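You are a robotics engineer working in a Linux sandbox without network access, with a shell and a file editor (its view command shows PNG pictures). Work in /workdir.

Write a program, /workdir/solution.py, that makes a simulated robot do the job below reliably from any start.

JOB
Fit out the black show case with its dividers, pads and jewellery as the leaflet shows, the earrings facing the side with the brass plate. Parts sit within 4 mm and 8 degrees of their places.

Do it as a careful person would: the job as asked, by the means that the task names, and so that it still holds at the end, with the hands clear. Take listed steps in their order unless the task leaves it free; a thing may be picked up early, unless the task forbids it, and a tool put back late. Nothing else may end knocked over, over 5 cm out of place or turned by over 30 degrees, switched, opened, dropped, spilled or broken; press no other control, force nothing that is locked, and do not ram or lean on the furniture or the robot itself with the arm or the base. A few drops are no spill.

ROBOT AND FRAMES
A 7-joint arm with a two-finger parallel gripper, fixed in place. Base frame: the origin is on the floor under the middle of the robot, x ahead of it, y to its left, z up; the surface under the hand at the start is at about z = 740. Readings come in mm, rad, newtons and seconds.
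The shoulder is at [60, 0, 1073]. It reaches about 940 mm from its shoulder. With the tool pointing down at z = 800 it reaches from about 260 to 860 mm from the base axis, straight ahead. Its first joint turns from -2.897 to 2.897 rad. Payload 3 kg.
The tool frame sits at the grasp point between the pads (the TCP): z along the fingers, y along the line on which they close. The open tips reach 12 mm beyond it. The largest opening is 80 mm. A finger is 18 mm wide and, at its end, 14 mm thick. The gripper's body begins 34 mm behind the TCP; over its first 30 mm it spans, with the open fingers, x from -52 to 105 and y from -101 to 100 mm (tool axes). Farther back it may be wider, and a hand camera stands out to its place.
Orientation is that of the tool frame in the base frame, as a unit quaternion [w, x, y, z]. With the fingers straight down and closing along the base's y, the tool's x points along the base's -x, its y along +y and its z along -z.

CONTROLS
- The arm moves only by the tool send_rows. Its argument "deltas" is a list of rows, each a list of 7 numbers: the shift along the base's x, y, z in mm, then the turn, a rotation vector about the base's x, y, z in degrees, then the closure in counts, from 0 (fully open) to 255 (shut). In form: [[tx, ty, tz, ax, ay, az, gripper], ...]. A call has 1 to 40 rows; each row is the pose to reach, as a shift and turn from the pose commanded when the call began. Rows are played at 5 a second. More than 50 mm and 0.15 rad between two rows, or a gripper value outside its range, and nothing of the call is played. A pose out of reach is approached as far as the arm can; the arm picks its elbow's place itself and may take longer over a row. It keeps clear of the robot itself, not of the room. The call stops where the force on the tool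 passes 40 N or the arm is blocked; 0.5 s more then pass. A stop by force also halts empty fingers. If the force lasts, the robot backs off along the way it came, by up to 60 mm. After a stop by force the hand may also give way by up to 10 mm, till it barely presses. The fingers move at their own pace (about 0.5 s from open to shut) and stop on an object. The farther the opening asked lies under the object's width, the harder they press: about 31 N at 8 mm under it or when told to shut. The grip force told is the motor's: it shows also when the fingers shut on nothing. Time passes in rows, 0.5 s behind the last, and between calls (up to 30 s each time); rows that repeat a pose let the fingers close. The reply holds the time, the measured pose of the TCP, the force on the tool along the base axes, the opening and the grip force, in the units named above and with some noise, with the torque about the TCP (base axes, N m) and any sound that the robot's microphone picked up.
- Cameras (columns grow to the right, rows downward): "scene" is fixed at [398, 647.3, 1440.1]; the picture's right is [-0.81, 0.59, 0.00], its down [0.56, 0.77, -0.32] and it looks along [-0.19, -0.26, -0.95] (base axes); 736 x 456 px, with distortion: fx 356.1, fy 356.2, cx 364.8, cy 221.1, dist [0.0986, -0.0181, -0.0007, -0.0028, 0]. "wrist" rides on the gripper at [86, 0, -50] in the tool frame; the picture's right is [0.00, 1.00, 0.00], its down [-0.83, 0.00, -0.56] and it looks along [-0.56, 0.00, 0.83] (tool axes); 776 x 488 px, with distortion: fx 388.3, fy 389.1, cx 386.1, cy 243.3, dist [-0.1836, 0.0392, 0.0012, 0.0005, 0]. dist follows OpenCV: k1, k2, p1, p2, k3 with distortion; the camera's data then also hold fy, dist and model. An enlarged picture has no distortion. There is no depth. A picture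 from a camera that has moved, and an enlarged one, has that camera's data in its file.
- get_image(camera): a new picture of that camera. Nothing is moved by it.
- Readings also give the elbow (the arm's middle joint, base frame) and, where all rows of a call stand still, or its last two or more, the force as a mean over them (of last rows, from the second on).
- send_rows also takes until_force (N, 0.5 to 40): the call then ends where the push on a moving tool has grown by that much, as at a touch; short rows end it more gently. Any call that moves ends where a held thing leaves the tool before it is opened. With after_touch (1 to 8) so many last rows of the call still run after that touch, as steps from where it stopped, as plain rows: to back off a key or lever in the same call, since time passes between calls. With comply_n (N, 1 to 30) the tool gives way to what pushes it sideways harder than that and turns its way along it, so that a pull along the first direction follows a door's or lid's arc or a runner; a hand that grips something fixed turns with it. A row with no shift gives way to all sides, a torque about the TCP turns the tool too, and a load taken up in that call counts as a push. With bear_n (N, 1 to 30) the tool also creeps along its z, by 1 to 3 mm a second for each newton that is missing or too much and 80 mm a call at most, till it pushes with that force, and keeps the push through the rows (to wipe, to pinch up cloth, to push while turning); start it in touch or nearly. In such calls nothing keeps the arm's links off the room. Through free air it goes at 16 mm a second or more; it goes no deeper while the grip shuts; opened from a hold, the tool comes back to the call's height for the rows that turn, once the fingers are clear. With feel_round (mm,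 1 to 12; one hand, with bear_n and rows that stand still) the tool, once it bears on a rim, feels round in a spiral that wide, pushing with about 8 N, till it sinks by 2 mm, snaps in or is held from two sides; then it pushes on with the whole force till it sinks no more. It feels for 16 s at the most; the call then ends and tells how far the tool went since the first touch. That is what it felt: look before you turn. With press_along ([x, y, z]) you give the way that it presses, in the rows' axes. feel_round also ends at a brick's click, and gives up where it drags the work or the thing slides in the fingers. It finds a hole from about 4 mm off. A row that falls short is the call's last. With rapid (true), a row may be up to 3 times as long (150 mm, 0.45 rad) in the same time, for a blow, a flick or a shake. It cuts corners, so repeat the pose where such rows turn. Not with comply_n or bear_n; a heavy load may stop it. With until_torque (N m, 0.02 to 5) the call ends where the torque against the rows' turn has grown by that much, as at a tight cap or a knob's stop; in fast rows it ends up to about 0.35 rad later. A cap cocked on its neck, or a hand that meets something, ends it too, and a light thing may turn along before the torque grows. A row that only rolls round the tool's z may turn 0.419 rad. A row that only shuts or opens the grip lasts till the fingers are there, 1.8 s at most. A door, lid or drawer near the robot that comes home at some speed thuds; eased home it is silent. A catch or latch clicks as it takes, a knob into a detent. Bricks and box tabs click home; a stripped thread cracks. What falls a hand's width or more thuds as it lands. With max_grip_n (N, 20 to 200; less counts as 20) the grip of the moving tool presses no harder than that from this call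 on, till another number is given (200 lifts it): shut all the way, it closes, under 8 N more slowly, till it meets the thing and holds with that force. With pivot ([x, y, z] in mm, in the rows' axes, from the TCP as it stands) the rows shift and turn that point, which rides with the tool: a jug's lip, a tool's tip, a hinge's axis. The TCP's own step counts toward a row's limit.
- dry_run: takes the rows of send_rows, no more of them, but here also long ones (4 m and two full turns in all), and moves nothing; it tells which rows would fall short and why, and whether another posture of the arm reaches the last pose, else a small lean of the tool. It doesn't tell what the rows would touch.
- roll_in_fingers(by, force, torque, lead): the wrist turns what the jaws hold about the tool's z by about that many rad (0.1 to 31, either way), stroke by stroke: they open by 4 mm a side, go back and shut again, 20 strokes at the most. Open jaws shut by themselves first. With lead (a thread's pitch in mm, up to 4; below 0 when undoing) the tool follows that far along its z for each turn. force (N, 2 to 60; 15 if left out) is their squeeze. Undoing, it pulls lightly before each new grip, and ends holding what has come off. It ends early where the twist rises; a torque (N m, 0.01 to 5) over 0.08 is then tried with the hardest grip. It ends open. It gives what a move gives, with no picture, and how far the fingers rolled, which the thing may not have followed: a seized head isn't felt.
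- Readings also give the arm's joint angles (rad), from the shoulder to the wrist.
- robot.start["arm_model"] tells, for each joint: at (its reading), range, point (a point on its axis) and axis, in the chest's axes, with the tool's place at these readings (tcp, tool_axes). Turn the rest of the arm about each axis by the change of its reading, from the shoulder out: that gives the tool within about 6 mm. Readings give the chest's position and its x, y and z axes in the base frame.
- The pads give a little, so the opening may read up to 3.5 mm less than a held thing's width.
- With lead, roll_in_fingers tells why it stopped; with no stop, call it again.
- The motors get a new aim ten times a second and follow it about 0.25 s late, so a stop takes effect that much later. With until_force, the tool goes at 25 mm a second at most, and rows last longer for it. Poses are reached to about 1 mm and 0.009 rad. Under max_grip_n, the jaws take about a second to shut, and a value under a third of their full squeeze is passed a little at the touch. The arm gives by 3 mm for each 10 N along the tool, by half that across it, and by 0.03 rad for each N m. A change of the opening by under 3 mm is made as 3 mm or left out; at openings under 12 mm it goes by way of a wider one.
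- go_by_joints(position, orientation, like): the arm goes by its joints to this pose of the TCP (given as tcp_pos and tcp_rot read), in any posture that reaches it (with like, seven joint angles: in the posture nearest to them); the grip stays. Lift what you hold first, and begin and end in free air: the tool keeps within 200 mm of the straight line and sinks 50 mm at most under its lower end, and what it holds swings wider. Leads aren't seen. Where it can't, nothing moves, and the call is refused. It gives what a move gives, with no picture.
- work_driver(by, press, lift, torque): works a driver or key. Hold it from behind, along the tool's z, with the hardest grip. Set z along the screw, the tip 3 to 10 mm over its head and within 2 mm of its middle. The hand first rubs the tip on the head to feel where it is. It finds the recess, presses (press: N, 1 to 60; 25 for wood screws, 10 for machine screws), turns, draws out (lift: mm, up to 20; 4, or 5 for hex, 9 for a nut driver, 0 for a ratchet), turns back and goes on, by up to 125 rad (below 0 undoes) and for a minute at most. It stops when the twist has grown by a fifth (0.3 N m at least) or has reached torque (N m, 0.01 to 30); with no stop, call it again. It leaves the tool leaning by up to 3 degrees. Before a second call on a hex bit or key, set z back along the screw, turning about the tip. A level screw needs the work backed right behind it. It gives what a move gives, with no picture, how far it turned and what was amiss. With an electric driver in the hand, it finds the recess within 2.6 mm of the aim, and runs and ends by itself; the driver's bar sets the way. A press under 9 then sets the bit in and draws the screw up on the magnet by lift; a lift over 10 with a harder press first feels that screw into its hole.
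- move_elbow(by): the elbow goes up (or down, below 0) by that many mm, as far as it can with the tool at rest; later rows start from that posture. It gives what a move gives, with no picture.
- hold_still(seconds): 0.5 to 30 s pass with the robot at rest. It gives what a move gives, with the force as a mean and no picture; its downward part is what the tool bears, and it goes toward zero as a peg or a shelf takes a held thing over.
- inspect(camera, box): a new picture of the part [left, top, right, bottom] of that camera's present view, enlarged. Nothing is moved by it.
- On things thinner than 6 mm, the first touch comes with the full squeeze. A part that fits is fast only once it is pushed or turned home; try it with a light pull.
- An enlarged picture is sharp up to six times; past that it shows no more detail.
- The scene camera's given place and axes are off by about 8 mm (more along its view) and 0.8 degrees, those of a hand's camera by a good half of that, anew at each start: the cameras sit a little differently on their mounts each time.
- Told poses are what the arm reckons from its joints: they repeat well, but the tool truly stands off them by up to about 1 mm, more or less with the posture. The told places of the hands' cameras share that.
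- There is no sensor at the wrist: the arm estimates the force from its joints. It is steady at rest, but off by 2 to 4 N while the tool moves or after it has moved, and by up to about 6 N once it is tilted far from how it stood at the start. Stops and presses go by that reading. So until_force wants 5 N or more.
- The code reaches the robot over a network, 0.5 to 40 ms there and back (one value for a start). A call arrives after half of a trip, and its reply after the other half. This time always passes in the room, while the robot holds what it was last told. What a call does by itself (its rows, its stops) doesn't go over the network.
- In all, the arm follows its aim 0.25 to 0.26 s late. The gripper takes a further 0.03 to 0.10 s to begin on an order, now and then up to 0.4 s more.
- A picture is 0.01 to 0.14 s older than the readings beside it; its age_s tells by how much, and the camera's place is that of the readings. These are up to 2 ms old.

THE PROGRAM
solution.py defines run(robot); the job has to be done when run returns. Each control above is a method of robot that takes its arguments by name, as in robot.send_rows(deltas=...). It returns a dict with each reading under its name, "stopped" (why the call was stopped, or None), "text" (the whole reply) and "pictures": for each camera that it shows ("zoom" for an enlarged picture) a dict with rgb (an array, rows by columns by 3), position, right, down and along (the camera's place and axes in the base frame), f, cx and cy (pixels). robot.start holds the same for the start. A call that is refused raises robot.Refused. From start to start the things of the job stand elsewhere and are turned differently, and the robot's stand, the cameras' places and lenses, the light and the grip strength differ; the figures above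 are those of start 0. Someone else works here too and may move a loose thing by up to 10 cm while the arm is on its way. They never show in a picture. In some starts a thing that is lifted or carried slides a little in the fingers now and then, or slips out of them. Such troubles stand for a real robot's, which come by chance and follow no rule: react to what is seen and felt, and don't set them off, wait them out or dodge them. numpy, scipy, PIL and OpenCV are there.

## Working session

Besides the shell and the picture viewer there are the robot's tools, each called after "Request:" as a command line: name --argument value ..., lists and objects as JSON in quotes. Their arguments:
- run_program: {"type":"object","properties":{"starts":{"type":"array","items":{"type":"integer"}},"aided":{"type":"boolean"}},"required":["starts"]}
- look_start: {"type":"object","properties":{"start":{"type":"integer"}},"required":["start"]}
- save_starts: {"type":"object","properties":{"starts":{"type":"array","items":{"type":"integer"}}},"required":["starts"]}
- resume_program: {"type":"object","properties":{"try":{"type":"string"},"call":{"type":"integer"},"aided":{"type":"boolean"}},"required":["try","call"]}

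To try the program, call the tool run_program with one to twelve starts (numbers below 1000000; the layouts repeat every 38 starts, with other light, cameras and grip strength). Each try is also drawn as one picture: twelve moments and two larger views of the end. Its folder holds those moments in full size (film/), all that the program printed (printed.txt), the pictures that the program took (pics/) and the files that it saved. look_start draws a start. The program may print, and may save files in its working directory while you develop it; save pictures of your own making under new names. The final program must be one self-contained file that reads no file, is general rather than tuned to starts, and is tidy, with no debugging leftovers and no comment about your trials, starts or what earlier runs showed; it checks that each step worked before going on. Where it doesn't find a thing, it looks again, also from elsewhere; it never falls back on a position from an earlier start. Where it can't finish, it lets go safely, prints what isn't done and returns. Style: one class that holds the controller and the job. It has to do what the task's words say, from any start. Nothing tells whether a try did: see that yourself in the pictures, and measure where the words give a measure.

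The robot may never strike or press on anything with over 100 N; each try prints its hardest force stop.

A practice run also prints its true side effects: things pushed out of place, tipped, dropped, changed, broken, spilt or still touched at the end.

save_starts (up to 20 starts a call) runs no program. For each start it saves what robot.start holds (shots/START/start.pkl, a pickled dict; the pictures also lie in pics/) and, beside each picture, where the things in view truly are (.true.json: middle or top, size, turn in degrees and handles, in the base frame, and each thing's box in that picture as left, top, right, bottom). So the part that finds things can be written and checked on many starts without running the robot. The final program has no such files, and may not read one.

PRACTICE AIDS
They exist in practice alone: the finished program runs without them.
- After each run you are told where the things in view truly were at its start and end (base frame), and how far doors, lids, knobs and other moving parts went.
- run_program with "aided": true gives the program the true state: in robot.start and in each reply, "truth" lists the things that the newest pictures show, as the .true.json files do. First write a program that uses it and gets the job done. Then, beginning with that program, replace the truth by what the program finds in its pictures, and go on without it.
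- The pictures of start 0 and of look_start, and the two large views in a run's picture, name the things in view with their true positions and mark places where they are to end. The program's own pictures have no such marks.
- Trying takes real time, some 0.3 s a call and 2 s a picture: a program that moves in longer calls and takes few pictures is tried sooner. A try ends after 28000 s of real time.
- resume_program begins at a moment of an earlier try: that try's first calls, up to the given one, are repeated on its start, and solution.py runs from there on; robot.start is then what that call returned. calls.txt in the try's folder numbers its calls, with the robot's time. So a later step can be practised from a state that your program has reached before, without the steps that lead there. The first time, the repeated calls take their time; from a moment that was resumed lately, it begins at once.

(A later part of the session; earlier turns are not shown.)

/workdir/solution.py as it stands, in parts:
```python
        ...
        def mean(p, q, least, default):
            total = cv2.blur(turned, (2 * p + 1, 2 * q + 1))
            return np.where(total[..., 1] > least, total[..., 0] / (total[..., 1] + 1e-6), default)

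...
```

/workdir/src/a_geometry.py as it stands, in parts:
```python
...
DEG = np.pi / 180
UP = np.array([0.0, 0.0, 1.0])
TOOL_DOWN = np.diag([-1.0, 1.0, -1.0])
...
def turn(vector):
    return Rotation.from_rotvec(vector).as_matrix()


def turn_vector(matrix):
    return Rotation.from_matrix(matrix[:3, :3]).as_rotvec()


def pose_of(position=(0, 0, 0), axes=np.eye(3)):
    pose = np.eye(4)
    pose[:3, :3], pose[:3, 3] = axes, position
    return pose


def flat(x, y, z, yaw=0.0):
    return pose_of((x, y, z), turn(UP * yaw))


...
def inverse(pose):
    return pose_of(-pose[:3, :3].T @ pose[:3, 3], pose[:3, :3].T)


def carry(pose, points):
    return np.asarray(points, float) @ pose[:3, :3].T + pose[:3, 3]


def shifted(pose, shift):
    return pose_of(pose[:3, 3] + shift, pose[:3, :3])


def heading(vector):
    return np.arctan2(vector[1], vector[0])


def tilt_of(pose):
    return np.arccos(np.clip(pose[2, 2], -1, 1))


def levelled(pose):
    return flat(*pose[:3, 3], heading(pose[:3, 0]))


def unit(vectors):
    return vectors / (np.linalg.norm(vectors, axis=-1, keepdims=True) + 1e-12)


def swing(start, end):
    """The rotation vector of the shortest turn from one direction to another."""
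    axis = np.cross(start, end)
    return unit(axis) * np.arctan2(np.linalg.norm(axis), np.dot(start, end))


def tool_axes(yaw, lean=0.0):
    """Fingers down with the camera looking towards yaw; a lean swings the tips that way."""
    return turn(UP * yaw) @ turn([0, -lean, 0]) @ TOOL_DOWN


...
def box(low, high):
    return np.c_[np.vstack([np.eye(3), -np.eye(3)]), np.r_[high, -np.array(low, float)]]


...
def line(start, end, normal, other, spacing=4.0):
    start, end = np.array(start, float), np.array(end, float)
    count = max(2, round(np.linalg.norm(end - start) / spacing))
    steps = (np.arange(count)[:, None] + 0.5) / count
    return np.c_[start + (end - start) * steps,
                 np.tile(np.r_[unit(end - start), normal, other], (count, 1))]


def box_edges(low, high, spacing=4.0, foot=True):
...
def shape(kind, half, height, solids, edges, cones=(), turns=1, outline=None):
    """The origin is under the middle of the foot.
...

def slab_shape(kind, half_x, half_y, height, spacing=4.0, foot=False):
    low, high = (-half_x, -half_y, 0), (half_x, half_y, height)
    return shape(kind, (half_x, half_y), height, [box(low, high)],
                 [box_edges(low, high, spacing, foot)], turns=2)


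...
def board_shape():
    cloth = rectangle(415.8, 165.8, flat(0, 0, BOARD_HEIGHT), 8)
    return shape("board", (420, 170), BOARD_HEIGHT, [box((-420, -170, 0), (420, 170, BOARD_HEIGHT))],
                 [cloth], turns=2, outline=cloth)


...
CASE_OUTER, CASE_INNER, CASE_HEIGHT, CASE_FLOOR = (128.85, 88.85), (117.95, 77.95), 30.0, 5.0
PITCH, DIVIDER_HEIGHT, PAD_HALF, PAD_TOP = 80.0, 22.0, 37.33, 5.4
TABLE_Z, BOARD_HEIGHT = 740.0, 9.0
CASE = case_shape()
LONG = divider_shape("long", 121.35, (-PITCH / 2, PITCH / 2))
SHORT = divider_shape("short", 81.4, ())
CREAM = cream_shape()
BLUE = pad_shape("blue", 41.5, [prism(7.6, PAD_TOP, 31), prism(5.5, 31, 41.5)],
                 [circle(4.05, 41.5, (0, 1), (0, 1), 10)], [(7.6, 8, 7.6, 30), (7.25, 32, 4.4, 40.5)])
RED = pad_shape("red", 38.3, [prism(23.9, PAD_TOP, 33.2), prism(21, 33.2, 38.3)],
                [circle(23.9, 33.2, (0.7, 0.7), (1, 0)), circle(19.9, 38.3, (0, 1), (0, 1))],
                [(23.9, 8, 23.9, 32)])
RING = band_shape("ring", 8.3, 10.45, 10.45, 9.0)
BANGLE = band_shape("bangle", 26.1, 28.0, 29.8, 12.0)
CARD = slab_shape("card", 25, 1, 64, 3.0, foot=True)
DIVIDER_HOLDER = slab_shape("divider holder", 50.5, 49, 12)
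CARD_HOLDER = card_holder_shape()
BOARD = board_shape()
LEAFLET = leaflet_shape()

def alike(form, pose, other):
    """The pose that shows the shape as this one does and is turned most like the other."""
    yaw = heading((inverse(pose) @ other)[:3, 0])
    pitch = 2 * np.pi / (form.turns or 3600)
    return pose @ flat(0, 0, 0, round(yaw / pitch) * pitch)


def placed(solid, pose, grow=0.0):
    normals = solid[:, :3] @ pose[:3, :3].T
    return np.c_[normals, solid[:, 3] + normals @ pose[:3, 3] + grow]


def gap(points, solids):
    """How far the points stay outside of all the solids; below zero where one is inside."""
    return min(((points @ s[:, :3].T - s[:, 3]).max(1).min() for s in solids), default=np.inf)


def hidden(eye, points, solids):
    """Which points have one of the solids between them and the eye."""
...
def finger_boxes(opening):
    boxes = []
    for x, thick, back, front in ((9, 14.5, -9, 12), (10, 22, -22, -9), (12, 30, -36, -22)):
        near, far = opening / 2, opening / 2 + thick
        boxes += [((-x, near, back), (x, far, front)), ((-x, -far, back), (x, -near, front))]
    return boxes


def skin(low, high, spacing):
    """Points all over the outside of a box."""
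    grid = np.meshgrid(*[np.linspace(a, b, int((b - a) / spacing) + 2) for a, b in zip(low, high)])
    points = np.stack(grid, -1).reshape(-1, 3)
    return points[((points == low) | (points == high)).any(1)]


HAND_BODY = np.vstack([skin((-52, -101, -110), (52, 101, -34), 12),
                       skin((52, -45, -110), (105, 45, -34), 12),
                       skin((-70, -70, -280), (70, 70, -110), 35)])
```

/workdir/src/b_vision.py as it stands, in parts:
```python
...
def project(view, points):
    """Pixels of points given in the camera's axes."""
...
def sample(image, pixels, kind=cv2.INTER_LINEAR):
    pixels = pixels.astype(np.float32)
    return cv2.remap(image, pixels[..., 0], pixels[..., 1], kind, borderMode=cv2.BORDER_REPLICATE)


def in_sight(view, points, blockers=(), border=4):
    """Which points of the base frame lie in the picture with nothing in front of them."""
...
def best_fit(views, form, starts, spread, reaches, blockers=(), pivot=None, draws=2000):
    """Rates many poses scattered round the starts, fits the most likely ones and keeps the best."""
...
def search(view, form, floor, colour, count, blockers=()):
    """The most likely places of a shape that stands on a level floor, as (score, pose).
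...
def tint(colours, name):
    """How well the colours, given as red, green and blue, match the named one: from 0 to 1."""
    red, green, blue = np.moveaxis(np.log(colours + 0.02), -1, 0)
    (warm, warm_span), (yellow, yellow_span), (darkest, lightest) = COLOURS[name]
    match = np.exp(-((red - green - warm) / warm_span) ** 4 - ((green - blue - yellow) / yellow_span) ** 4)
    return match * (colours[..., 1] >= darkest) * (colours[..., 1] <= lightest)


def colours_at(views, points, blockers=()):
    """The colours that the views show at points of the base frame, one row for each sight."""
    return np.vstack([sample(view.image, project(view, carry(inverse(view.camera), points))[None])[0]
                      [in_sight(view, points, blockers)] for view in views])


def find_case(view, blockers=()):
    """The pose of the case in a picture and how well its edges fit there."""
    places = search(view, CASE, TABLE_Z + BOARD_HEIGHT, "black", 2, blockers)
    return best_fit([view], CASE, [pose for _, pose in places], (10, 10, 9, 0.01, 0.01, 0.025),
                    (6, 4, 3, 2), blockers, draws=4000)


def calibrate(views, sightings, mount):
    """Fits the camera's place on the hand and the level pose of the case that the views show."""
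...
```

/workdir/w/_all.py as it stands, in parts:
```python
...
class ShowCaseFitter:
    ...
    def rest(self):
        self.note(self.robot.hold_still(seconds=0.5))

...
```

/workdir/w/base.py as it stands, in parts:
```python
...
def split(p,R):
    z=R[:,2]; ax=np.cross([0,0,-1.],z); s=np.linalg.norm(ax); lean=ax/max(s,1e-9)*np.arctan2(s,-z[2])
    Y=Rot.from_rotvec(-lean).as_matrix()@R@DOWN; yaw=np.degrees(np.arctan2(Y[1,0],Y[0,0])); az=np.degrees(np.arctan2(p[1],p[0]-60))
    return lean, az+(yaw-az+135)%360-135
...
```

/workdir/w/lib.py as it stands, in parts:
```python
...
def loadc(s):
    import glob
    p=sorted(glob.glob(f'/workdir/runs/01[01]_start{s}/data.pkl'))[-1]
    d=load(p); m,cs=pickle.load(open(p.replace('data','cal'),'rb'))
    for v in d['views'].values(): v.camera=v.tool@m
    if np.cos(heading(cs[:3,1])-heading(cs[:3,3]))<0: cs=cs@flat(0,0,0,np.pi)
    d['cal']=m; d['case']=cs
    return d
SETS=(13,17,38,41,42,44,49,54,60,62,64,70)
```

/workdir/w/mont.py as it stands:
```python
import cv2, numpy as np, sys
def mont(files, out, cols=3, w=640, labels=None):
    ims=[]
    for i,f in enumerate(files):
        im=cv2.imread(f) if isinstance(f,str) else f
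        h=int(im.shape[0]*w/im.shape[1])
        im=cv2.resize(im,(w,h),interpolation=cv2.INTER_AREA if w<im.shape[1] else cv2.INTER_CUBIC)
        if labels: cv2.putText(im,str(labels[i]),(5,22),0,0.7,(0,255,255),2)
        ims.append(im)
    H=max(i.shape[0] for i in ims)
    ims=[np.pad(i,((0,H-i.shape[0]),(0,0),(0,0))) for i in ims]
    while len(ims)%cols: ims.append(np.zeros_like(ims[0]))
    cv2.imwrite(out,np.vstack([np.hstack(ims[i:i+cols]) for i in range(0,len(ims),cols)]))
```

View /workdir/w/m.png

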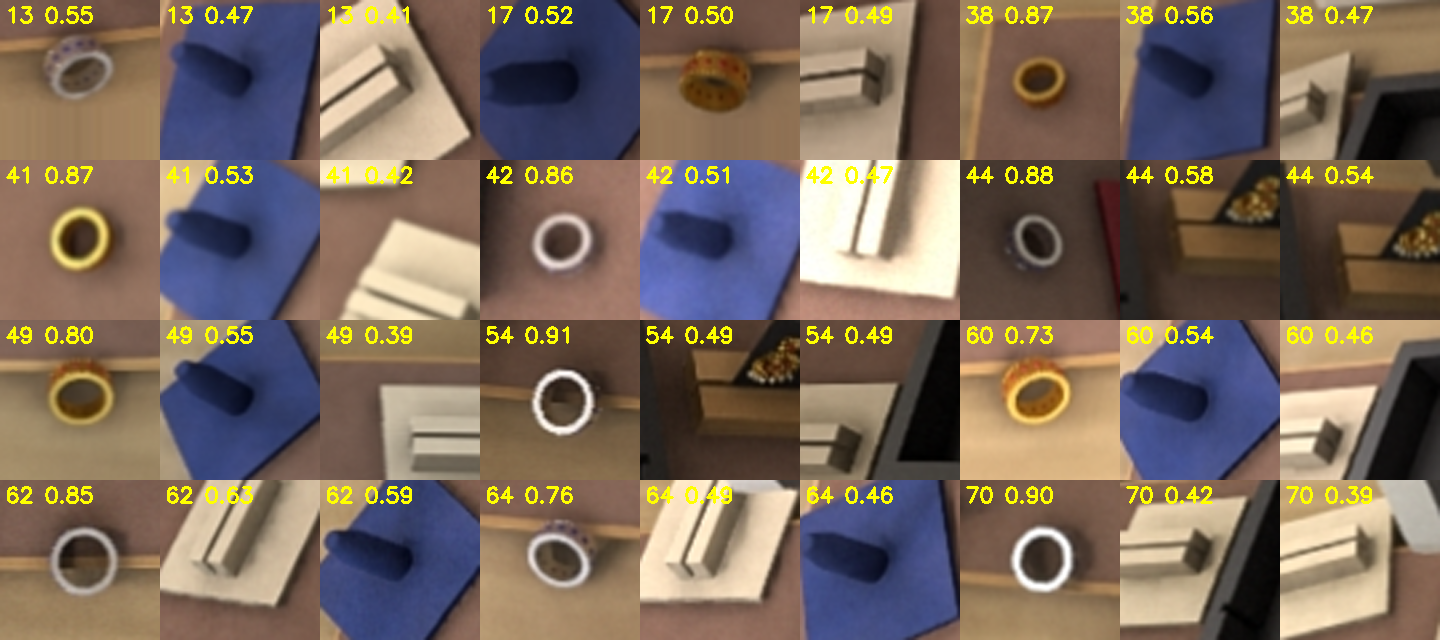

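```bash
cd /workdir; python - <<'EOF'
s=open('src/a_geometry.py').read()
s=s.replace('''def skin(low''','''def skin(low''')
s=s.rstrip()+'''
LEANS = np.array([0, 8, -8, 16, -16, 24, -24, 32, -32, 40, -40]) * DEG


def finger_points(opening):
    return np.vstack([skin(low, high, 3.5 if high[2] > 0 else 6) for low, high in finger_boxes(opening)])


def grips(yaws, width, tips, offsets=(0,), stiffness=1.0, spare=False):
    """Ways to hold a shape: poses of the tool in its axes, with the fingertips down to a height."""
    found = []
    for yaw, offset, lean in product(yaws, offsets, LEANS):
        axes = tool_axes(yaw * DEG, lean)
        touch = carry(flat(0, 0, 0, yaw * DEG), (-offset, 0, tips + 4 * np.cos(lean) + 9 * abs(np.sin(lean))))
        found.append(SimpleNamespace(pose=pose_of(touch - 8 * axes[:, 2], axes), width=width, spare=spare,
                                     cost=stiffness * (lean / (16 * DEG)) ** 2))
    return found


# Dividers are held off their middle, so that the camera sees their near end. A spare grip
# serves only to move a thing to where it is easier to take.
ALL_ROUND = range(0, 360, 15)
GRIPS = {
    "long": grips((0, 180), 4, 10, (52,), 3),
    "short": grips((0, 180), 4, 10, (16,), 3),
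    "cream": grips((0, 180), 19.9, 7.5) + grips((90, 270), 54, 7.5, spare=True),
    "blue": grips(ALL_ROUND, 15.2, 13),
    "red": grips(ALL_ROUND, 47.8, 20),
    "bangle": grips(ALL_ROUND, 58, 4, stiffness=3),
    "ring": grips(ALL_ROUND, 20.9, 1.8, stiffness=3),
    "card": grips((0, 180), 2, 51),
    "card holder": grips((0, 180), 36, 3, range(-105, 106, 15)),
}


# ---------------------------------------------------------------- the leaflet's steps

def step(form, colour, x, y, z, mouth, yaw=0.0, drop=0.0, play=0.3):
    """A part's seat in the case's axes; the brass plate is at -y.

    The part meets what guides it mouth above its seat, and is let go drop above it.
    """
    return SimpleNamespace(form=form, colour=colour, seat=flat(x, y, CASE_FLOOR + z, yaw),
                           mouth=mouth, drop=drop, play=play)


RIM = CASE_HEIGHT - CASE_FLOOR
STEPS = (
    step(LONG, "pale wood", 0, 0, 0, RIM, play=0.2),
    *[step(SHORT, "pale wood", x, 0, 0, RIM, 90 * DEG, play=0.2) for x in (-40, 40)],
    *[step(CREAM, "cream", x, 40, 0, RIM) for x in (-80, 0, 80)],
    step(BLUE, "blue", -80, -40, 0, RIM),
    step(RED, "red", 0, -40, 0, RIM),
    step(BLUE, "blue", 80, -40, 0, RIM),
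    step(BANGLE, "silver", 0, -40, PAD_TOP, RED.height - PAD_TOP, drop=14.5, play=0.7),
    step(RING, "gold", -80, -40, PAD_TOP, BLUE.height - PAD_TOP, drop=2, play=0.4),
    step(BANGLE, "gold", 0, -40, PAD_TOP + 12, RED.height - PAD_TOP - 12, drop=2.5, play=0.7),
    step(RING, "silver", 80, -40, PAD_TOP, BLUE.height - PAD_TOP, drop=2, play=0.4),
    *[step(CARD, colour, x, 40, PAD_TOP, CREAM.height - PAD_TOP, play=0.25)
      for colour, x in (("black", 0), ("teal", 80), ("pink", -80))],
)
'''
s=s.replace('''CARD = slab_shape("card", 25, 1, 64, 3.0, foot=True)''','''CARD = card_shape()''')
s=s.replace('''def slab_shape(kind, half_x, half_y, height, spacing=4.0, foot=False):
    low, high = (-half_x, -half_y, 0), (half_x, half_y, height)
    return shape(kind, (half_x, half_y), height, [box(low, high)],
                 [box_edges(low, high, spacing, foot)], turns=2)
''','''def card_shape():
    """The earrings hang on the side of -y."""
    low, high = (-25, -1, 0), (25, 1, 64)
    ends = [line((s * 25, -0.6, z), (s * 25, 0.6, z), UP * (z - 1) / 63, (s, 0, 0), 0.3)
            for s, z in product((1, -1), (0, 64))]
    return shape("card", (25, 1), 64, [box(low, high)], [box_edges(low, high, 3.0), *ends])


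def slab_shape(kind, half_x, half_y, height):
    low, high = (-half_x, -half_y, 0), (half_x, half_y, height)
    return shape(kind, (half_x, half_y), height, [box(low, high)], [box_edges(low, high, foot=False)], turns=2)
''')
s=s.replace("BOARD = board_shape()\n","TABLE = slab_shape(\"table\", 1500, 1500, 0)\nBOARD = board_shape()\n") if False else s
open('src/a_geometry.py','w').write(s)
EOF
cat > src/c_arm.py <<'EOF'


# ---------------------------------------------------------------- the controller and the job

def thing(form, colour=None):
    """Something on the table; seat is its pose in the case's axes once it has been put in."""
    name = form.kind if colour in (None, form.kind) else f"{colour} {form.kind}"
    return SimpleNamespace(name=name, form=form, colour=colour, pose=None, seat=None)


class ShowCaseFitter:
    """Moves the arm, keeps track of the things on the table and does the job."""

    def __init__(self, robot):
        self.robot = robot
        self.grip = 0
        self.note(robot.start)
        self.aim = self.tool
        picture = robot.start["pictures"]["wrist"]
        self.told_mount = inverse(self.tool) @ pose_of(picture["position"], self.camera_axes(picture))
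        self.mount = self.told_mount
        model = robot.start["arm_model"]
        self.shoulder = np.add(robot.start["chest position"], model["point"][1])
        low, high = model["range"][6]
        self.yaw_range = (-high + 0.1, -low - 0.1)

        self.table_z = TABLE_Z
        self.facing = heading(self.tool[:3, 3] - self.shoulder)
        self.case, self.board, self.leaflet = thing(CASE), thing(BOARD, "cloth"), thing(LEAFLET)
        self.divider_holder, self.card_holder = thing(DIVIDER_HOLDER, "wood"), thing(CARD_HOLDER, "wood")
        self.parts = [thing(step.form, step.colour) for step in STEPS]
        self.things = [self.case, self.board, self.leaflet, self.divider_holder, self.card_holder, *self.parts]
        self.held = self.hold = None
        self.holder_home = None

    # ------------------------------------------------------------ readings

    def note(self, reply):
        w, x, y, z = reply["tcp_rot"]
        self.tool = pose_of(reply["tcp_pos"], Rotation.from_quat([x, y, z, w]).as_matrix())
        self.force = np.array(reply["force"], float)
        self.opening = reply["grip_width"]
        self.stopped = reply["stopped"]

    @staticmethod
    def camera_axes(picture):
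        axes = np.array([picture["right"], picture["down"], picture["along"]]).T
        return Rotation.from_matrix(axes).as_matrix()

    def look(self):
        """A picture of the hand camera, with the arm at rest."""
        self.note(self.robot.hold_still(seconds=0.5))
        picture = self.robot.get_image(camera="wrist")["pictures"]["wrist"]
        # The camera's axes are told more finely than the tool's.
        self.tool = pose_of(self.tool[:3, 3], self.camera_axes(picture) @ self.told_mount[:3, :3].T)
        return SimpleNamespace(
            image=picture["rgb"].astype(np.float32) / 255, tool=self.tool, camera=self.tool @ self.mount,
            focal=np.array([picture["f"], picture.get("fy", picture["f"])]),
            centre=np.array([picture["cx"], picture["cy"]]), dist=picture.get("dist", np.zeros(5)),
            fingers=[placed(box(*corners), self.tool, 1.2) for corners in finger_boxes(self.opening)])

    # ------------------------------------------------------------ reach and clearance

    def lean_and_yaw(self, pose):
        """Splits the tool's turn; the yaw is unwrapped the way the last joint can go."""
        lean = swing(-UP, pose[:3, 2])
        middle = heading(pose[:3, 3] - self.shoulder) + np.mean(self.yaw_range)
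        yaw = heading((turn(-lean) @ pose[:3, :3] @ TOOL_DOWN)[:, 0])
        return lean, middle + (yaw - middle + np.pi) % (2 * np.pi) - np.pi

    def stretch(self, pose):
        """The distance from the shoulder to the wrist."""
        arm = pose[:3, 3] - 207 * pose[:3, 2] - self.shoulder
        along = arm @ pose[:3, 2]
        return np.hypot(np.linalg.norm(arm - along * pose[:3, 2]) - 88, along)

    def in_reach(self, pose):
        yaw = self.lean_and_yaw(pose)[1] - heading(pose[:3, 3] - self.shoulder)
        return 235 < self.stretch(pose) < 710 and self.yaw_range[0] < yaw < self.yaw_range[1]

    def reaches(self, *poses):
        """Asks the arm whether it can go through these poses."""
        path = [pose for start, end in zip((self.aim, *poses), poses)
                for pose in self.between(start, end, 300, 0.8)]
        try:
            return "fall short" not in self.robot.dry_run(deltas=self.rows(path))["text"]
        except self.robot.Refused:
            return False

    def solids(self, without=(), grow=0.0):
        """What is known to stand in the room, less these things and the one in the hand."""
        return [placed(solid, item.pose, grow) for item in self.things
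                if item.pose is not None and not any(item is other for other in (self.held, *without))
                for solid in item.form.solids]

    def room(self, poses, points, without=()):
        """How far points that ride with the tool stay clear of everything at these poses."""
        points = np.vstack([carry(pose, points) for pose in poses])
        return min(gap(points, self.solids(without)), points[:, 2].min() - self.table_z)

    def hand_points(self):
        load = [carry(self.hold, self.held.form.edges[:, :3])] if self.held else []
        return np.vstack([HAND_BODY, finger_points(self.opening)[::3], *load])

    # ------------------------------------------------------------ motion

    def between(self, start, end, step=45.0, angle=0.14):
        """Poses along a straight line, as far apart as two rows may be."""
        (lean0, yaw0), (lean1, yaw1) = self.lean_and_yaw(start), self.lean_and_yaw(end)
        shift = end[:3, 3] - start[:3, 3]
        count = np.ceil(max(np.linalg.norm(shift) / step, 1,
                            (np.linalg.norm(lean1 - lean0) + abs(yaw1 - yaw0)) / angle))
        return [pose_of(start[:3, 3] + k * shift,
                        turn(lean0 + k * (lean1 - lean0)) @ tool_axes(yaw0 + k * (yaw1 - yaw0)))
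                for k in np.arange(1, count + 1) / count]

    def rows(self, poses):
        return [[*map(float, pose[:3, 3] - self.aim[:3, 3]),
                 *map(float, turn_vector(pose[:3, :3] @ self.aim[:3, :3].T) / DEG), self.grip]
                for pose in poses]

    def follow(self, poses, **options):
        """Plays the poses as rows and tells whether the arm got to the last one."""
        for first in range(0, len(poses), 40):
            part = poses[first:first + 40]
            reply = self.robot.send_rows(deltas=self.rows(part), **options)
            self.note(reply)
            self.aim = part[-1]
            if self.stopped or "out of reach" in reply["text"]:
                self.aim = self.tool
                return False
        return True

    def move(self, pose, step=45.0, **options):
        return self.follow(self.between(self.aim, pose, step), **options)

    def rise(self, height, step=10.0):
        return self.move(shifted(self.aim, UP * height), step)

    def open_to(self, opening):
        grip = int(np.clip(round(255 * (1 - opening / 80)), 0, 255))
        if grip != self.grip:
            self.grip = grip
            self.follow([self.aim])

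    def travel(self, pose):
        """Goes up, across and down to a pose, as low as the things on the way allow."""
        points, step = self.hand_points(), 35.0 if self.held else 45.0

        def raised(corner, height):
            return shifted(corner, UP * max(0.0, self.table_z + height - carry(corner, points)[:, 2].min()))

        hub = pose_of(self.shoulder * (1, 1, 0) + turn(UP * self.facing) @ (480, 0, self.table_z + 120))
        for hubs, height in product(((), (self.aim, pose)), range(64, 200, 22)):
            corners = [raised(corner, height) for corner in
                       (self.aim, *[pose_of(hub[:3, 3], end[:3, :3]) for end in hubs], pose)]
            across = [p for start, end in zip(corners, corners[1:]) for p in self.between(start, end, step)]
            needed = min(14, self.room(corners[:1], points) - 1, self.room(corners[-1:], points) - 1)
            if all(map(self.in_reach, across)) and self.room(across, points) > max(needed, 4):
                return self.follow(self.between(self.aim, corners[0], 20) + across
                                   + self.between(corners[-1], pose, 20))
        return False

    def camera_pose(self, target, distance, yaw, slant):
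        """The tool's pose that has the camera look at a point, slant off the vertical."""
        axes = tool_axes(yaw, slant - np.arccos(self.mount[2, 2]))
        return pose_of(target - axes @ carry(self.mount, (0, -0.08 * distance, distance)), axes)

    def view_of(self, target, distance, yaws, slants=(30, 38, 46, 54, 62, 20, 10), without=()):
        """A picture of a point from the first of these sides that the hand can get to."""
        for yaw, slant in product(yaws, slants):
            pose = self.camera_pose(np.array(target), distance, yaw, slant * DEG)
            eye = carry(pose, self.mount[:3, 3])
            if (self.in_reach(pose) and self.room([pose], self.hand_points()) > 14
                    and not hidden(eye, np.array([target]) + 8 * UP, self.solids(without, -1))[0]
                    and self.reaches(pose) and self.travel(pose)):
                return self.look()
        return None
EOF
cat > src/d_find.py <<'EOF'

    # ------------------------------------------------------------ finding things

    def set_case(self, pose):
        self.case.pose = pose
        for part in self.parts:
            if part.seat is not None:
                part.pose = pose @ part.seat

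    def sweep_for_case(self):
        """Looks along the table until the case shows clearly."""
        first, best = np.clip(self.facing, -0.2, 0.8), (None, 0.0)
        for side in first + np.array([0, -0.8, 0.8, -1.6, 1.6]):
            target = turn(UP * side) @ (560, 0, TABLE_Z + 30)
            view = self.view_of(target, 470, [side], (25, 32, 40))
            if view is not None:
                best = max(best, find_case(view), key=lambda fit: fit[1])
                if best[1] > 0.75:
                    break
        return levelled(best[0]) if best[1] > 0.55 else None

    def measure_case(self):
        """Finds the case, the camera's true place on the hand and the side with the brass plate."""
        case = self.sweep_for_case()
        if case is None:
            return False
        outward = heading(case[:3, 3] - self.shoulder)
        skew = (heading(case[:3, 0]) - outward + np.pi / 4) % (np.pi / 2) - np.pi / 4
        self.facing = outward + (skew if abs(skew) < 25 * DEG else 0)
        # Until it is found, the leaflet is taken to stand close behind the case.
        self.leaflet.pose = flat(*case[:2, 3], TABLE_Z, self.facing - np.pi / 2) @ flat(0, 225, 0)
        top = carry(case, (0, 0, CASE_HEIGHT))
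        views = [self.view_of(top, distance, self.facing + np.array(yaws) * DEG, slants) for distance, yaws, slants in (
            (250, (-90, -75, -60), (25, 34)), (250, (0,), (48, 54, 60)), (250, (90, 75), (25, 34)),
            (250, (170, 150, 130), (15, 5, 0)), (380, (0,), (22, 30, 38)))]
        views = [view for view in views if view is not None]
        self.leaflet.pose = None
        for _ in range(3 if len(views) > 2 else 0):
            sightings = [find_case(view, [case])[0] for view in views]
            self.mount, case, support = calibrate(views, sightings, self.told_mount)
            if support > 0.72:
                self.case.pose, self.table_z = case, case[2, 3] - BOARD_HEIGHT
                return views
        return False

    def find_plate(self, views):
        """Turns the case's axes so that the brass plate is at -y."""
        plate = np.array([(x, -CASE_OUTER[1] - 0.6, z) for x, z in product(range(-20, 21, 4), (12, 15, 18))])
        sides = [self.case.pose, self.case.pose @ flat(0, 0, 0, np.pi)]
        for more in (None, *sides):
            if more is not None:
                yaws = heading(more[:3, 1]) + np.array([0, 25, -25, 50, -50]) * DEG
                view = self.view_of(carry(more, (0, -CASE_OUTER[1], 24)), 150, yaws, (45, 35, 25, 15))
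                views = [] if view is None else [view]
            for side in sides:
                facing = [view for view in views if unit(carry(inverse(side), view.camera[:3, 3]) - plate[0])[1] < -0.2]
                colours = colours_at(facing, carry(side, plate), self.solids())
                if len(colours) > 10 and np.median(tint(colours, "brass")) > 0.5:
                    self.case.pose = side
                    return True
        return False

    def survey(self, places=((-290, -100), (0, -100), (290, -100))):
        """Pictures from above these places, given from the case as the robot sees it."""
        frame = flat(*self.case.pose[:3, 3], self.facing - np.pi / 2)
        views = [self.view_of(carry(frame, (x, y, 0)), 400, [self.facing], range(22, 60, 4), self.things)
                 for x, y in places]
        return [view for view in views if view is not None]

    def spot(self, views):
        """Seeks all the missing things in the pictures, the large ones first."""
        finders = {"board": self.find_board, "leaflet": self.find_leaflet, "long": self.find_divider,
                   "short": self.find_divider, "card": self.find_card}
        missing = [item for item in self.things if item.pose is None and item is not self.held]
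        for item in sorted(missing, key=lambda item: {"bangle": 1, "ring": 2}.get(item.form.kind, 0)):
            if views and (item is self.board or self.board.pose is not None):
                item.pose = finders.get(item.form.kind, self.find_loose)(item, views)

    def blockers(self, item):
        return self.solids([item, self.board], 0.3)

    def find_board(self, item, views):
        places = [place for view in views
                  for place in search(view, BOARD, self.table_z, item.colour, 1, self.blockers(item))]
        pose, support = best_fit(views, BOARD, [pose for _, pose in places], (8, 8, 0.3, 0.001, 0.001, 0.02),
                                 (8, 4, 2), self.blockers(item), draws=500)
        return alike(BOARD, pose, flat(0, 0, 0, self.facing - np.pi / 2)) if support > 0.6 else None

    def find_leaflet(self, item, views):
        pose = self.board.pose @ flat(0, BOARD.half[1] + 140, 0)
        for spread, reaches in (((90, 50, 0.5, 0.001, 0.001, 0.3), (32, 16, 8, 4, 2)),
                                ((20, 12, 1, 0.005, 0.001, 0.05), (12, 8, 4, 2))):
            pose, support = best_fit(views, LEAFLET, [pose], spread, reaches, self.blockers(item), draws=4000)
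        return pose if support > 0.6 else None

    def find_divider(self, item, views):
        if self.divider_holder.pose is None:
            return None
        holder = self.divider_holder.pose
        slots = [holder @ flat(0, 0, 5, yaw) @ flat(0, y, 0) for yaw, y in product((0, np.pi / 2), (-35, 0, 35))]
        slots = [slot for slot in slots if self.is_free(item, slot)]
        if not slots:
            return None
        pose, support = best_fit(views, item.form, slots, (15, 3, 1, 0.02, 0.003, 0.03), (6, 4, 2),
                                 self.blockers(item), draws=800)
        return pose if support > 0.45 and self.coloured(item, pose, views) else None

    def find_card(self, item, views):
        if self.card_holder.pose is None:
            return None
        head = np.array([(x, 0, z) for x, z in product(range(-22, 23, 4), (52, 56, 60))])
        upright = alike(CARD_HOLDER, self.card_holder.pose, self.board.pose) @ flat(0, 0, 4)
        starts = [upright @ pose_of((x, 0, 0), turn([lean, 0, 0]))
                  for x, lean in product(range(-110, 111, 4), (0.09, -0.09))]
        start = max(starts, key=lambda pose: tint(colours_at(views, carry(pose, head)), item.colour).sum())
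        pose, support = best_fit(views, CARD, [start], (4, 1, 1, 0.08, 0.01, 0.02), (6, 4, 2), self.blockers(item))
        if support < 0.4 or not self.coloured(item, pose, views):
            return None
        # Earrings on the side in view hide much of the card's own colour.
        body = colours_at(views, carry(pose, head * (0.8, 1, 2) - 82 * UP), self.blockers(item))
        bare = len(body) > 10 and tint(body, item.colour).mean() > 0.85
        front_in_view = carry(inverse(pose), views[0].camera[:3, 3])[1] < 0
        return pose @ flat(0, 0, 0, np.pi if bare == front_in_view else 0)

    def find_loose(self, item, views):
        """Tries the most likely places of a thing that lies on the board or near it."""
        form, floor = item.form, self.table_z + BOARD_HEIGHT
        paint = item.colour if form.turns else None
        places = [place for view in views for place in search(view, form, floor, paint, 4, self.blockers(item))]
        tried, best = [], (None, 0.0)
        for score, pose in sorted(places, key=lambda place: -place[0]):
            near_board = (np.abs((inverse(self.board.pose) @ pose)[:2, 3]) < BOARD.half + 160).all()
            if (len(tried) < 4 and near_board and self.is_free(item, pose)
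                    and all(np.linalg.norm(pose[:2, 3] - other) > 6 for other in tried)):
                tried.append(pose[:2, 3])
                pose, support = self.settle(item, pose, views, 6)
                if support > 0.35 and support + score > best[1] and self.coloured(item, pose, views):
                    best = pose, support + score
        return best[0]

    def is_free(self, item, pose):
        """Whether a thing's middle could be there, beside the others that are known."""
        others = [other for other in self.parts + [self.card_holder] if other is not item and other.pose is not None]
        return all((np.abs(carry(inverse(other.pose), pose[:3, 3])[:2]) > other.form.half + 3).any()
                   for other in others)

    def coloured(self, item, pose, views):
        """Whether the pictures show the thing's own colour there."""
        form = item.form
        if form is CARD:
            points = np.array([(x, 0, z) for x, z in product(range(-20, 21, 4), (53, 59))])
        elif form.turns:
            points = form.outline[:, :3] * (*np.maximum(1 - 5 / form.half, 0), 1)
        else:
            points = np.mean(np.split(form.outline[:, :3], 2), 0)
        colours = colours_at(views, carry(pose, points), self.blockers(item))
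        if len(colours) < 5:
            return False
        if form.turns:
            return tint(colours, item.colour).mean() > 0.3
        return item.colour == max(("gold", "silver"), key=lambda metal: tint(colours, metal).mean())

    def resting(self, form, pose):
        """The ways a shape may lie near a pose: on the board, on the table or aslant on the step."""
        board = self.board.pose
        local = carry(inverse(board) @ pose, (0, 0, form.height / 2))[:2]
        axis = (np.abs(local) - BOARD.half).argmax()
        beyond, outward = abs(local[axis]) - BOARD.half[axis], board[:3, axis] * np.sign(local[axis])
        yaw = heading(pose[:3, 0])
        radius = np.abs(outward @ turn(UP * yaw))[:2] @ form.half if form.turns else form.half[0]
        ways = [(BOARD_HEIGHT, 0.0)] * int(beyond < 8) + [(0.0, 0.0)] * int(beyond > radius - 8)
        if -8 < beyond < radius + 10:
            ways += [(BOARD_HEIGHT / k, np.arcsin(BOARD_HEIGHT / (k * radius))) for k in (1.25, 1.7)]
        middle = carry(pose, (0, 0, form.height / 2))[:2]
        poses = []
        for height, slope in ways:
            axes = turn(np.cross(UP, outward) * slope) @ turn(UP * yaw)
            poses.append(pose_of((*(middle - axes[:2, 2] * form.height / 2), self.table_z + height), axes))
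        return poses

    def settle(self, item, pose, views, doubt):
        """Fits a loose thing that lies within about doubt of a pose."""
        form, fits = item.form, []
        twist_doubt = min(0.1, doubt / form.half.max()) if form.turns else 1e-3
        for start in self.resting(form, pose):
            level = tilt_of(start) < 0.01
            sway = 0.004 if level else 0.3 * tilt_of(start)
            fit, support = best_fit(views, form, [start], (doubt, doubt, 0.5 if level else 2, sway, sway, twist_doubt),
                                    (8, 4, 2), self.blockers(item), draws=1000 if level else 3000)
            fits.append((fit, support + 0.03 * level))
        return max(fits, key=lambda fit: fit[1])
EOF
python - <<'EOF'
s=open('/workdir/src/b_vision.py').read()
s=s.replace('''def find_case(view, blockers=()):
    """The pose of the case in a picture and how well its edges fit there."""
    places = search(view, CASE, TABLE_Z + BOARD_HEIGHT, "black", 2, blockers)
    return best_fit([view], CASE, [pose for _, pose in places],''','''def find_case(view, guesses=(), blockers=()):
    """The pose of the case in a picture and how well its edges fit there."""
    places = search(view, CASE, TABLE_Z + BOARD_HEIGHT, "black", 2, blockers)
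    return best_fit([view], CASE, [*guesses, *[pose for _, pose in places]],''')
s=s.replace('''    "gold":''','''    "brass": ((0.4, 0.25), (0.85, 0.65), (0, 1.1)),
    "gold":''')
s=s.replace('''    return np.vstack([sample(view.image, project(view, carry(inverse(view.camera), points))[None])[0]
                      [in_sight(view, points, blockers)] for view in views])''','''    colours = [sample(view.image, project(view, carry(inverse(view.camera), points))[None])[0]
               [in_sight(view, points, blockers)] for view in views]
    return np.vstack([np.zeros((0, 3)), *colours])''')
open('/workdir/src/b_vision.py','w').write(s)
EOF
cat >> w/lib.py <<'EOF'
class FakeRobot:
    class Refused(Exception): pass
    def __init__(s): s.start=pickle.load(open('/workdir/shots/0/start.pkl','rb'))
    def dry_run(s,**k): return {'text':'every row is in reach'}
def fitter(d):
    f=ShowCaseFitter(FakeRobot()); f.mount=d['cal']; f.case.pose=d['case']; f.table_z=d['case'][2,3]-9; f.facing=heading(d['case'][:3,1]); return f
def compare(f,T):
    o=''
    for it in f.things:
        if it.pose is None: o+=' MISSING:'+it.name; continue
        c=carry(it.pose,(0,0,it.form.height/2)); key={'long':'long','short':'short','cream':'cream','blue':'blue','red':'red '}.get(it.form.kind,it.form.kind)
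        ts=[t for t in T if key in t['name'].replace('earring','') and (it.form.turns in(2,4) or it.colour in t['name'])]
        if not ts or it in f.things[:5]: continue
        t=min(ts,key=lambda t:np.linalg.norm(c-t['centre'])); e=c-t['centre']+[0,0,.7]
        dy=(heading(it.pose[:3,0])/DEG-t['yaw']); m=360/it.form.turns if it.form.turns else 1e-9; dy=(dy+m/2)%m-m/2
        dt=tilt_of(it.pose)/DEG-t['tilt']
        if np.linalg.norm(e)>1.8 or abs(dy)>1.5 or abs(dt)>2.5: o+=' [%s %s y%.1f t%.0f/%d]'%(it.name,e.round(1),dy,tilt_of(it.pose)/DEG,t['tilt'])
    return o
EOF
cat > w/t7.py <<'EOF'
import sys,time,glob; sys.path.insert(0,'/workdir/w')
from lib import *
for s in map(int,sys.argv[1:]) if sys.argv[1:] else SETS:
    t0=time.time()
    d=loadc(s); V=d['views']; vs=[V[k] for k in ('survey0','survey2','survey1')]
    f=fitter(d); f.view_of=lambda *a,**k: None
    pl=f.find_plate([V[k] for k in ('cal0','cal1','cal2','cal3','survey2')])
    f.spot(vs)
    B=inverse(f.board.pose)
    print(s,pl,round(heading((B@f.case.pose)[:3,0])/DEG),*[(B@x.pose)[:2,3].round(1) for x in (f.divider_holder,f.card_holder) if x.pose is not None],compare(f,d['start_truth']),'%.0fs'%(time.time()-t0),flush=True)
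    pickle.dump([x.pose for x in f.things],open(f'w/poses{s}.pkl','wb'))
EOF
export OMP_NUM_THREADS=1 OPENBLAS_NUM_THREADS=1; python w/t7.py 13 17 38 41 42 44 > w/a.txt 2>&1 & python w/t7.py 49 54 60 62 64 70 > w/b.txt 2>&1; wait; cat w/a.txt w/b.txt
```

```text
13 True 0 [   5.9 -113.2] [279.3 114.6]  [gold bangle [-0.8 -1.7 -2.1] y-0.0 t17/17] [black card [ 0.1  1.8 -0.4] y-0.5 t6/5] [teal card [-0.1  2.2 -0.2] y-0.2 t5/5] [pink card [0.4 2.6 0.7] y-0.4 t6/5] 43s
17 False -7 [   4.1 -107.9] [279.5 114.6]  [cream [-0.4 -0.6  1.2] y-89.5 t0/0] [cream [-0.2 -0.4  1.1] y-89.5 t0/0] [cream [-0.  -0.9  1.1] y-89.5 t0/0] [teal card [1.6 1.  0.3] y0.2 t5/5] [pink card [1.  1.4 0.6] y0.2 t5/5] 40s
38 True 0 [   5.8 -114.4] [279.6 114.7]  [black card [ 1.8  0.8 -1.2] y0.2 t5/5] 48s
41 True 0 [203.8 147.9] [279.5 114.7]  MISSING:pale wood long MISSING:pale wood short MISSING:pale wood short [cream [ 0.3 -0.8  0.7] y-89.5 t0/0] [cream [-0.4 -1.7  1.5] y0.4 t7/8] [gold bangle [ 0.6 -0.4 -2.5] y0.0 t16/12] [teal card [ 0.9  1.1 -1.8] y-0.5 t5/6] [pink card [0.2 0.7 0.8] y-1.0 t3/6] 42s
42 True 0 [   5.5 -114.9] [279.3 114.8]  [cream [-1.1 -0.5  2.1] y0.2 t0/0] [cream [-1.1  0.5  1.6] y-89.6 t0/0] [cream [-0.7  0.8  1.6] y0.4 t0/0] [silver bangle [-0.2  0.1 -0.9] y0.0 t16/13] [black card [ 1.5  1.7 -0.9] y-0.4 t3/5] [pink card [0.6 2.  1.2] y-0.5 t5/5] 43s
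44 True 0 [   6. -115.] [279.9 114.7]  [cream [-0.1  0.1  0.9] y89.8 t0/0] [gold bangle [ 2.7 -1.6 -0.1] y0.0 t0/0] 41s
49 True 0 [   5.8 -114.2] [279.6 114.9]  [silver bangle [-0.1  3.9 -0.1] y-0.0 t0/0] [gold ring [-0.5  0.5 -0.5] y-0.0 t27/33] [black card [2.2 1.  0.6] y0.6 t4/5] [teal card [ 2.   0.9 -1.4] y0.2 t5/5] [pink card [2.  1.2 0.1] y-0.3 t6/5] 44s
54 True 0 [   5.4 -114.7] [279.7 114.8]  [cream [0.5 0.1 1.9] y0.0 t0/0] [cream [-0.7 -1.   2.5] y0.1 t7/6] [silver bangle [ 1.8 -0.6 -1.4] y-0.0 t19/17] [gold ring [0.1 0.9 1.8] y0.0 t0/0] 45s
60 True 0 [   4.1 -108. ] [279.4 114.8]  [gold ring [-0.2  0.  -0.8] y0.0 t31/34] [black card [ 1.2  0.9 -1.8] y0.2 t5/5] [teal card [ 1.   0.7 -1.4] y-1.0 t4/5] [pink card [ 0.   1.8 -0.8] y-1.1 t3/5] 41s
62 True 0 [   5.9 -114.6] [279.7 114.7]  [cream [ 1.1 -0.2  0.1] y-89.9 t0/0] [gold bangle [ 0.4 -0.5 -1.7] y-0.0 t19/16] [black card [2.  0.1 0.4] y-0.5 t5/5] [pink card [ 2.3  0.5 -0. ] y-0.5 t5/5] 41s
64 True 0 [   3.9 -116.6] [279.5 114.8]  [pale wood long [ 1.  -6.4 -1.5] y-0.3 t1/0] [pale wood short [-2.  -1.  -1.3] y1.5 t0/0] [pale wood short [-2.4 -1.3 -1.5] y-2.0 t1/0] [cream [0.2 0.6 0.4] y-89.9 t0/0] [blue [-0.   0.6 -1.8] y0.5 t0/0] [silver bangle [-0.3  0.6 -1.6] y-0.0 t16/13] [gold bangle [ 0.4 -0.4 -2.5] y0.0 t17/14] [silver ring [-0.   0.5 -1.6] y-0.0 t28/34] [black card [ 1.   1.6 -1.1] y0.1 t5/6] [teal card [ 0.4  1.  -1.2] y-0.8 t3/6] [pink card [ 1.   1.7 -0.7] y-1.3 t6/6] 39s
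70 True 0 [   5.8 -114.9] [279.7 114.7]  45s
```

```bash
cd /workdir; cat >> w/lib.py <<'EOF'
def ortho(view,frame,half,step):
    u,v=np.meshgrid(*[np.arange(-h,h+step/2,step) for h in half])
    c=sample(view.image,project(view,carry(inverse(view.camera)@frame,np.stack([u,v,0*u],-1))),cv2.INTER_CUBIC)
    return np.ascontiguousarray((c[::-1,:,::-1]*255).clip(0,255).astype(np.uint8))
def grid(im,half,step,every=10):
    for t in range(-int(half[0])//every*every,int(half[0])+1,every):
        x=int((t+half[0])/step); cv2.line(im,(x,0),(x,8 if t%50 else 20),(0,255,255)); cv2.line(im,(x,im.shape[0]-(8 if t%50 else 20)),(x,im.shape[0]),(0,255,255))
    for t in range(-int(half[1])//every*every,int(half[1])+1,every):
        y=int((half[1]-t)/step); cv2.line(im,(0,y),(8 if t%50 else 20,y),(0,255,255)); cv2.line(im,(im.shape[1]-(8 if t%50 else 20),y),(im.shape[1],y),(0,255,255))
    return im
EOF
python - <<'EOF'
import sys; sys.path.insert(0,'/workdir/w')
from lib import *
d=loadc(70); V=d['views']; F=d['case']@flat(0,-175,12)
ims=[grid(ortho(V[k],F,(70,60),.25),(70,60),.25) for k in ('survey2','cal1','cal2')]
mont(ims,'w/m.png',3,561)
EOF
```

```text
(no output)
```

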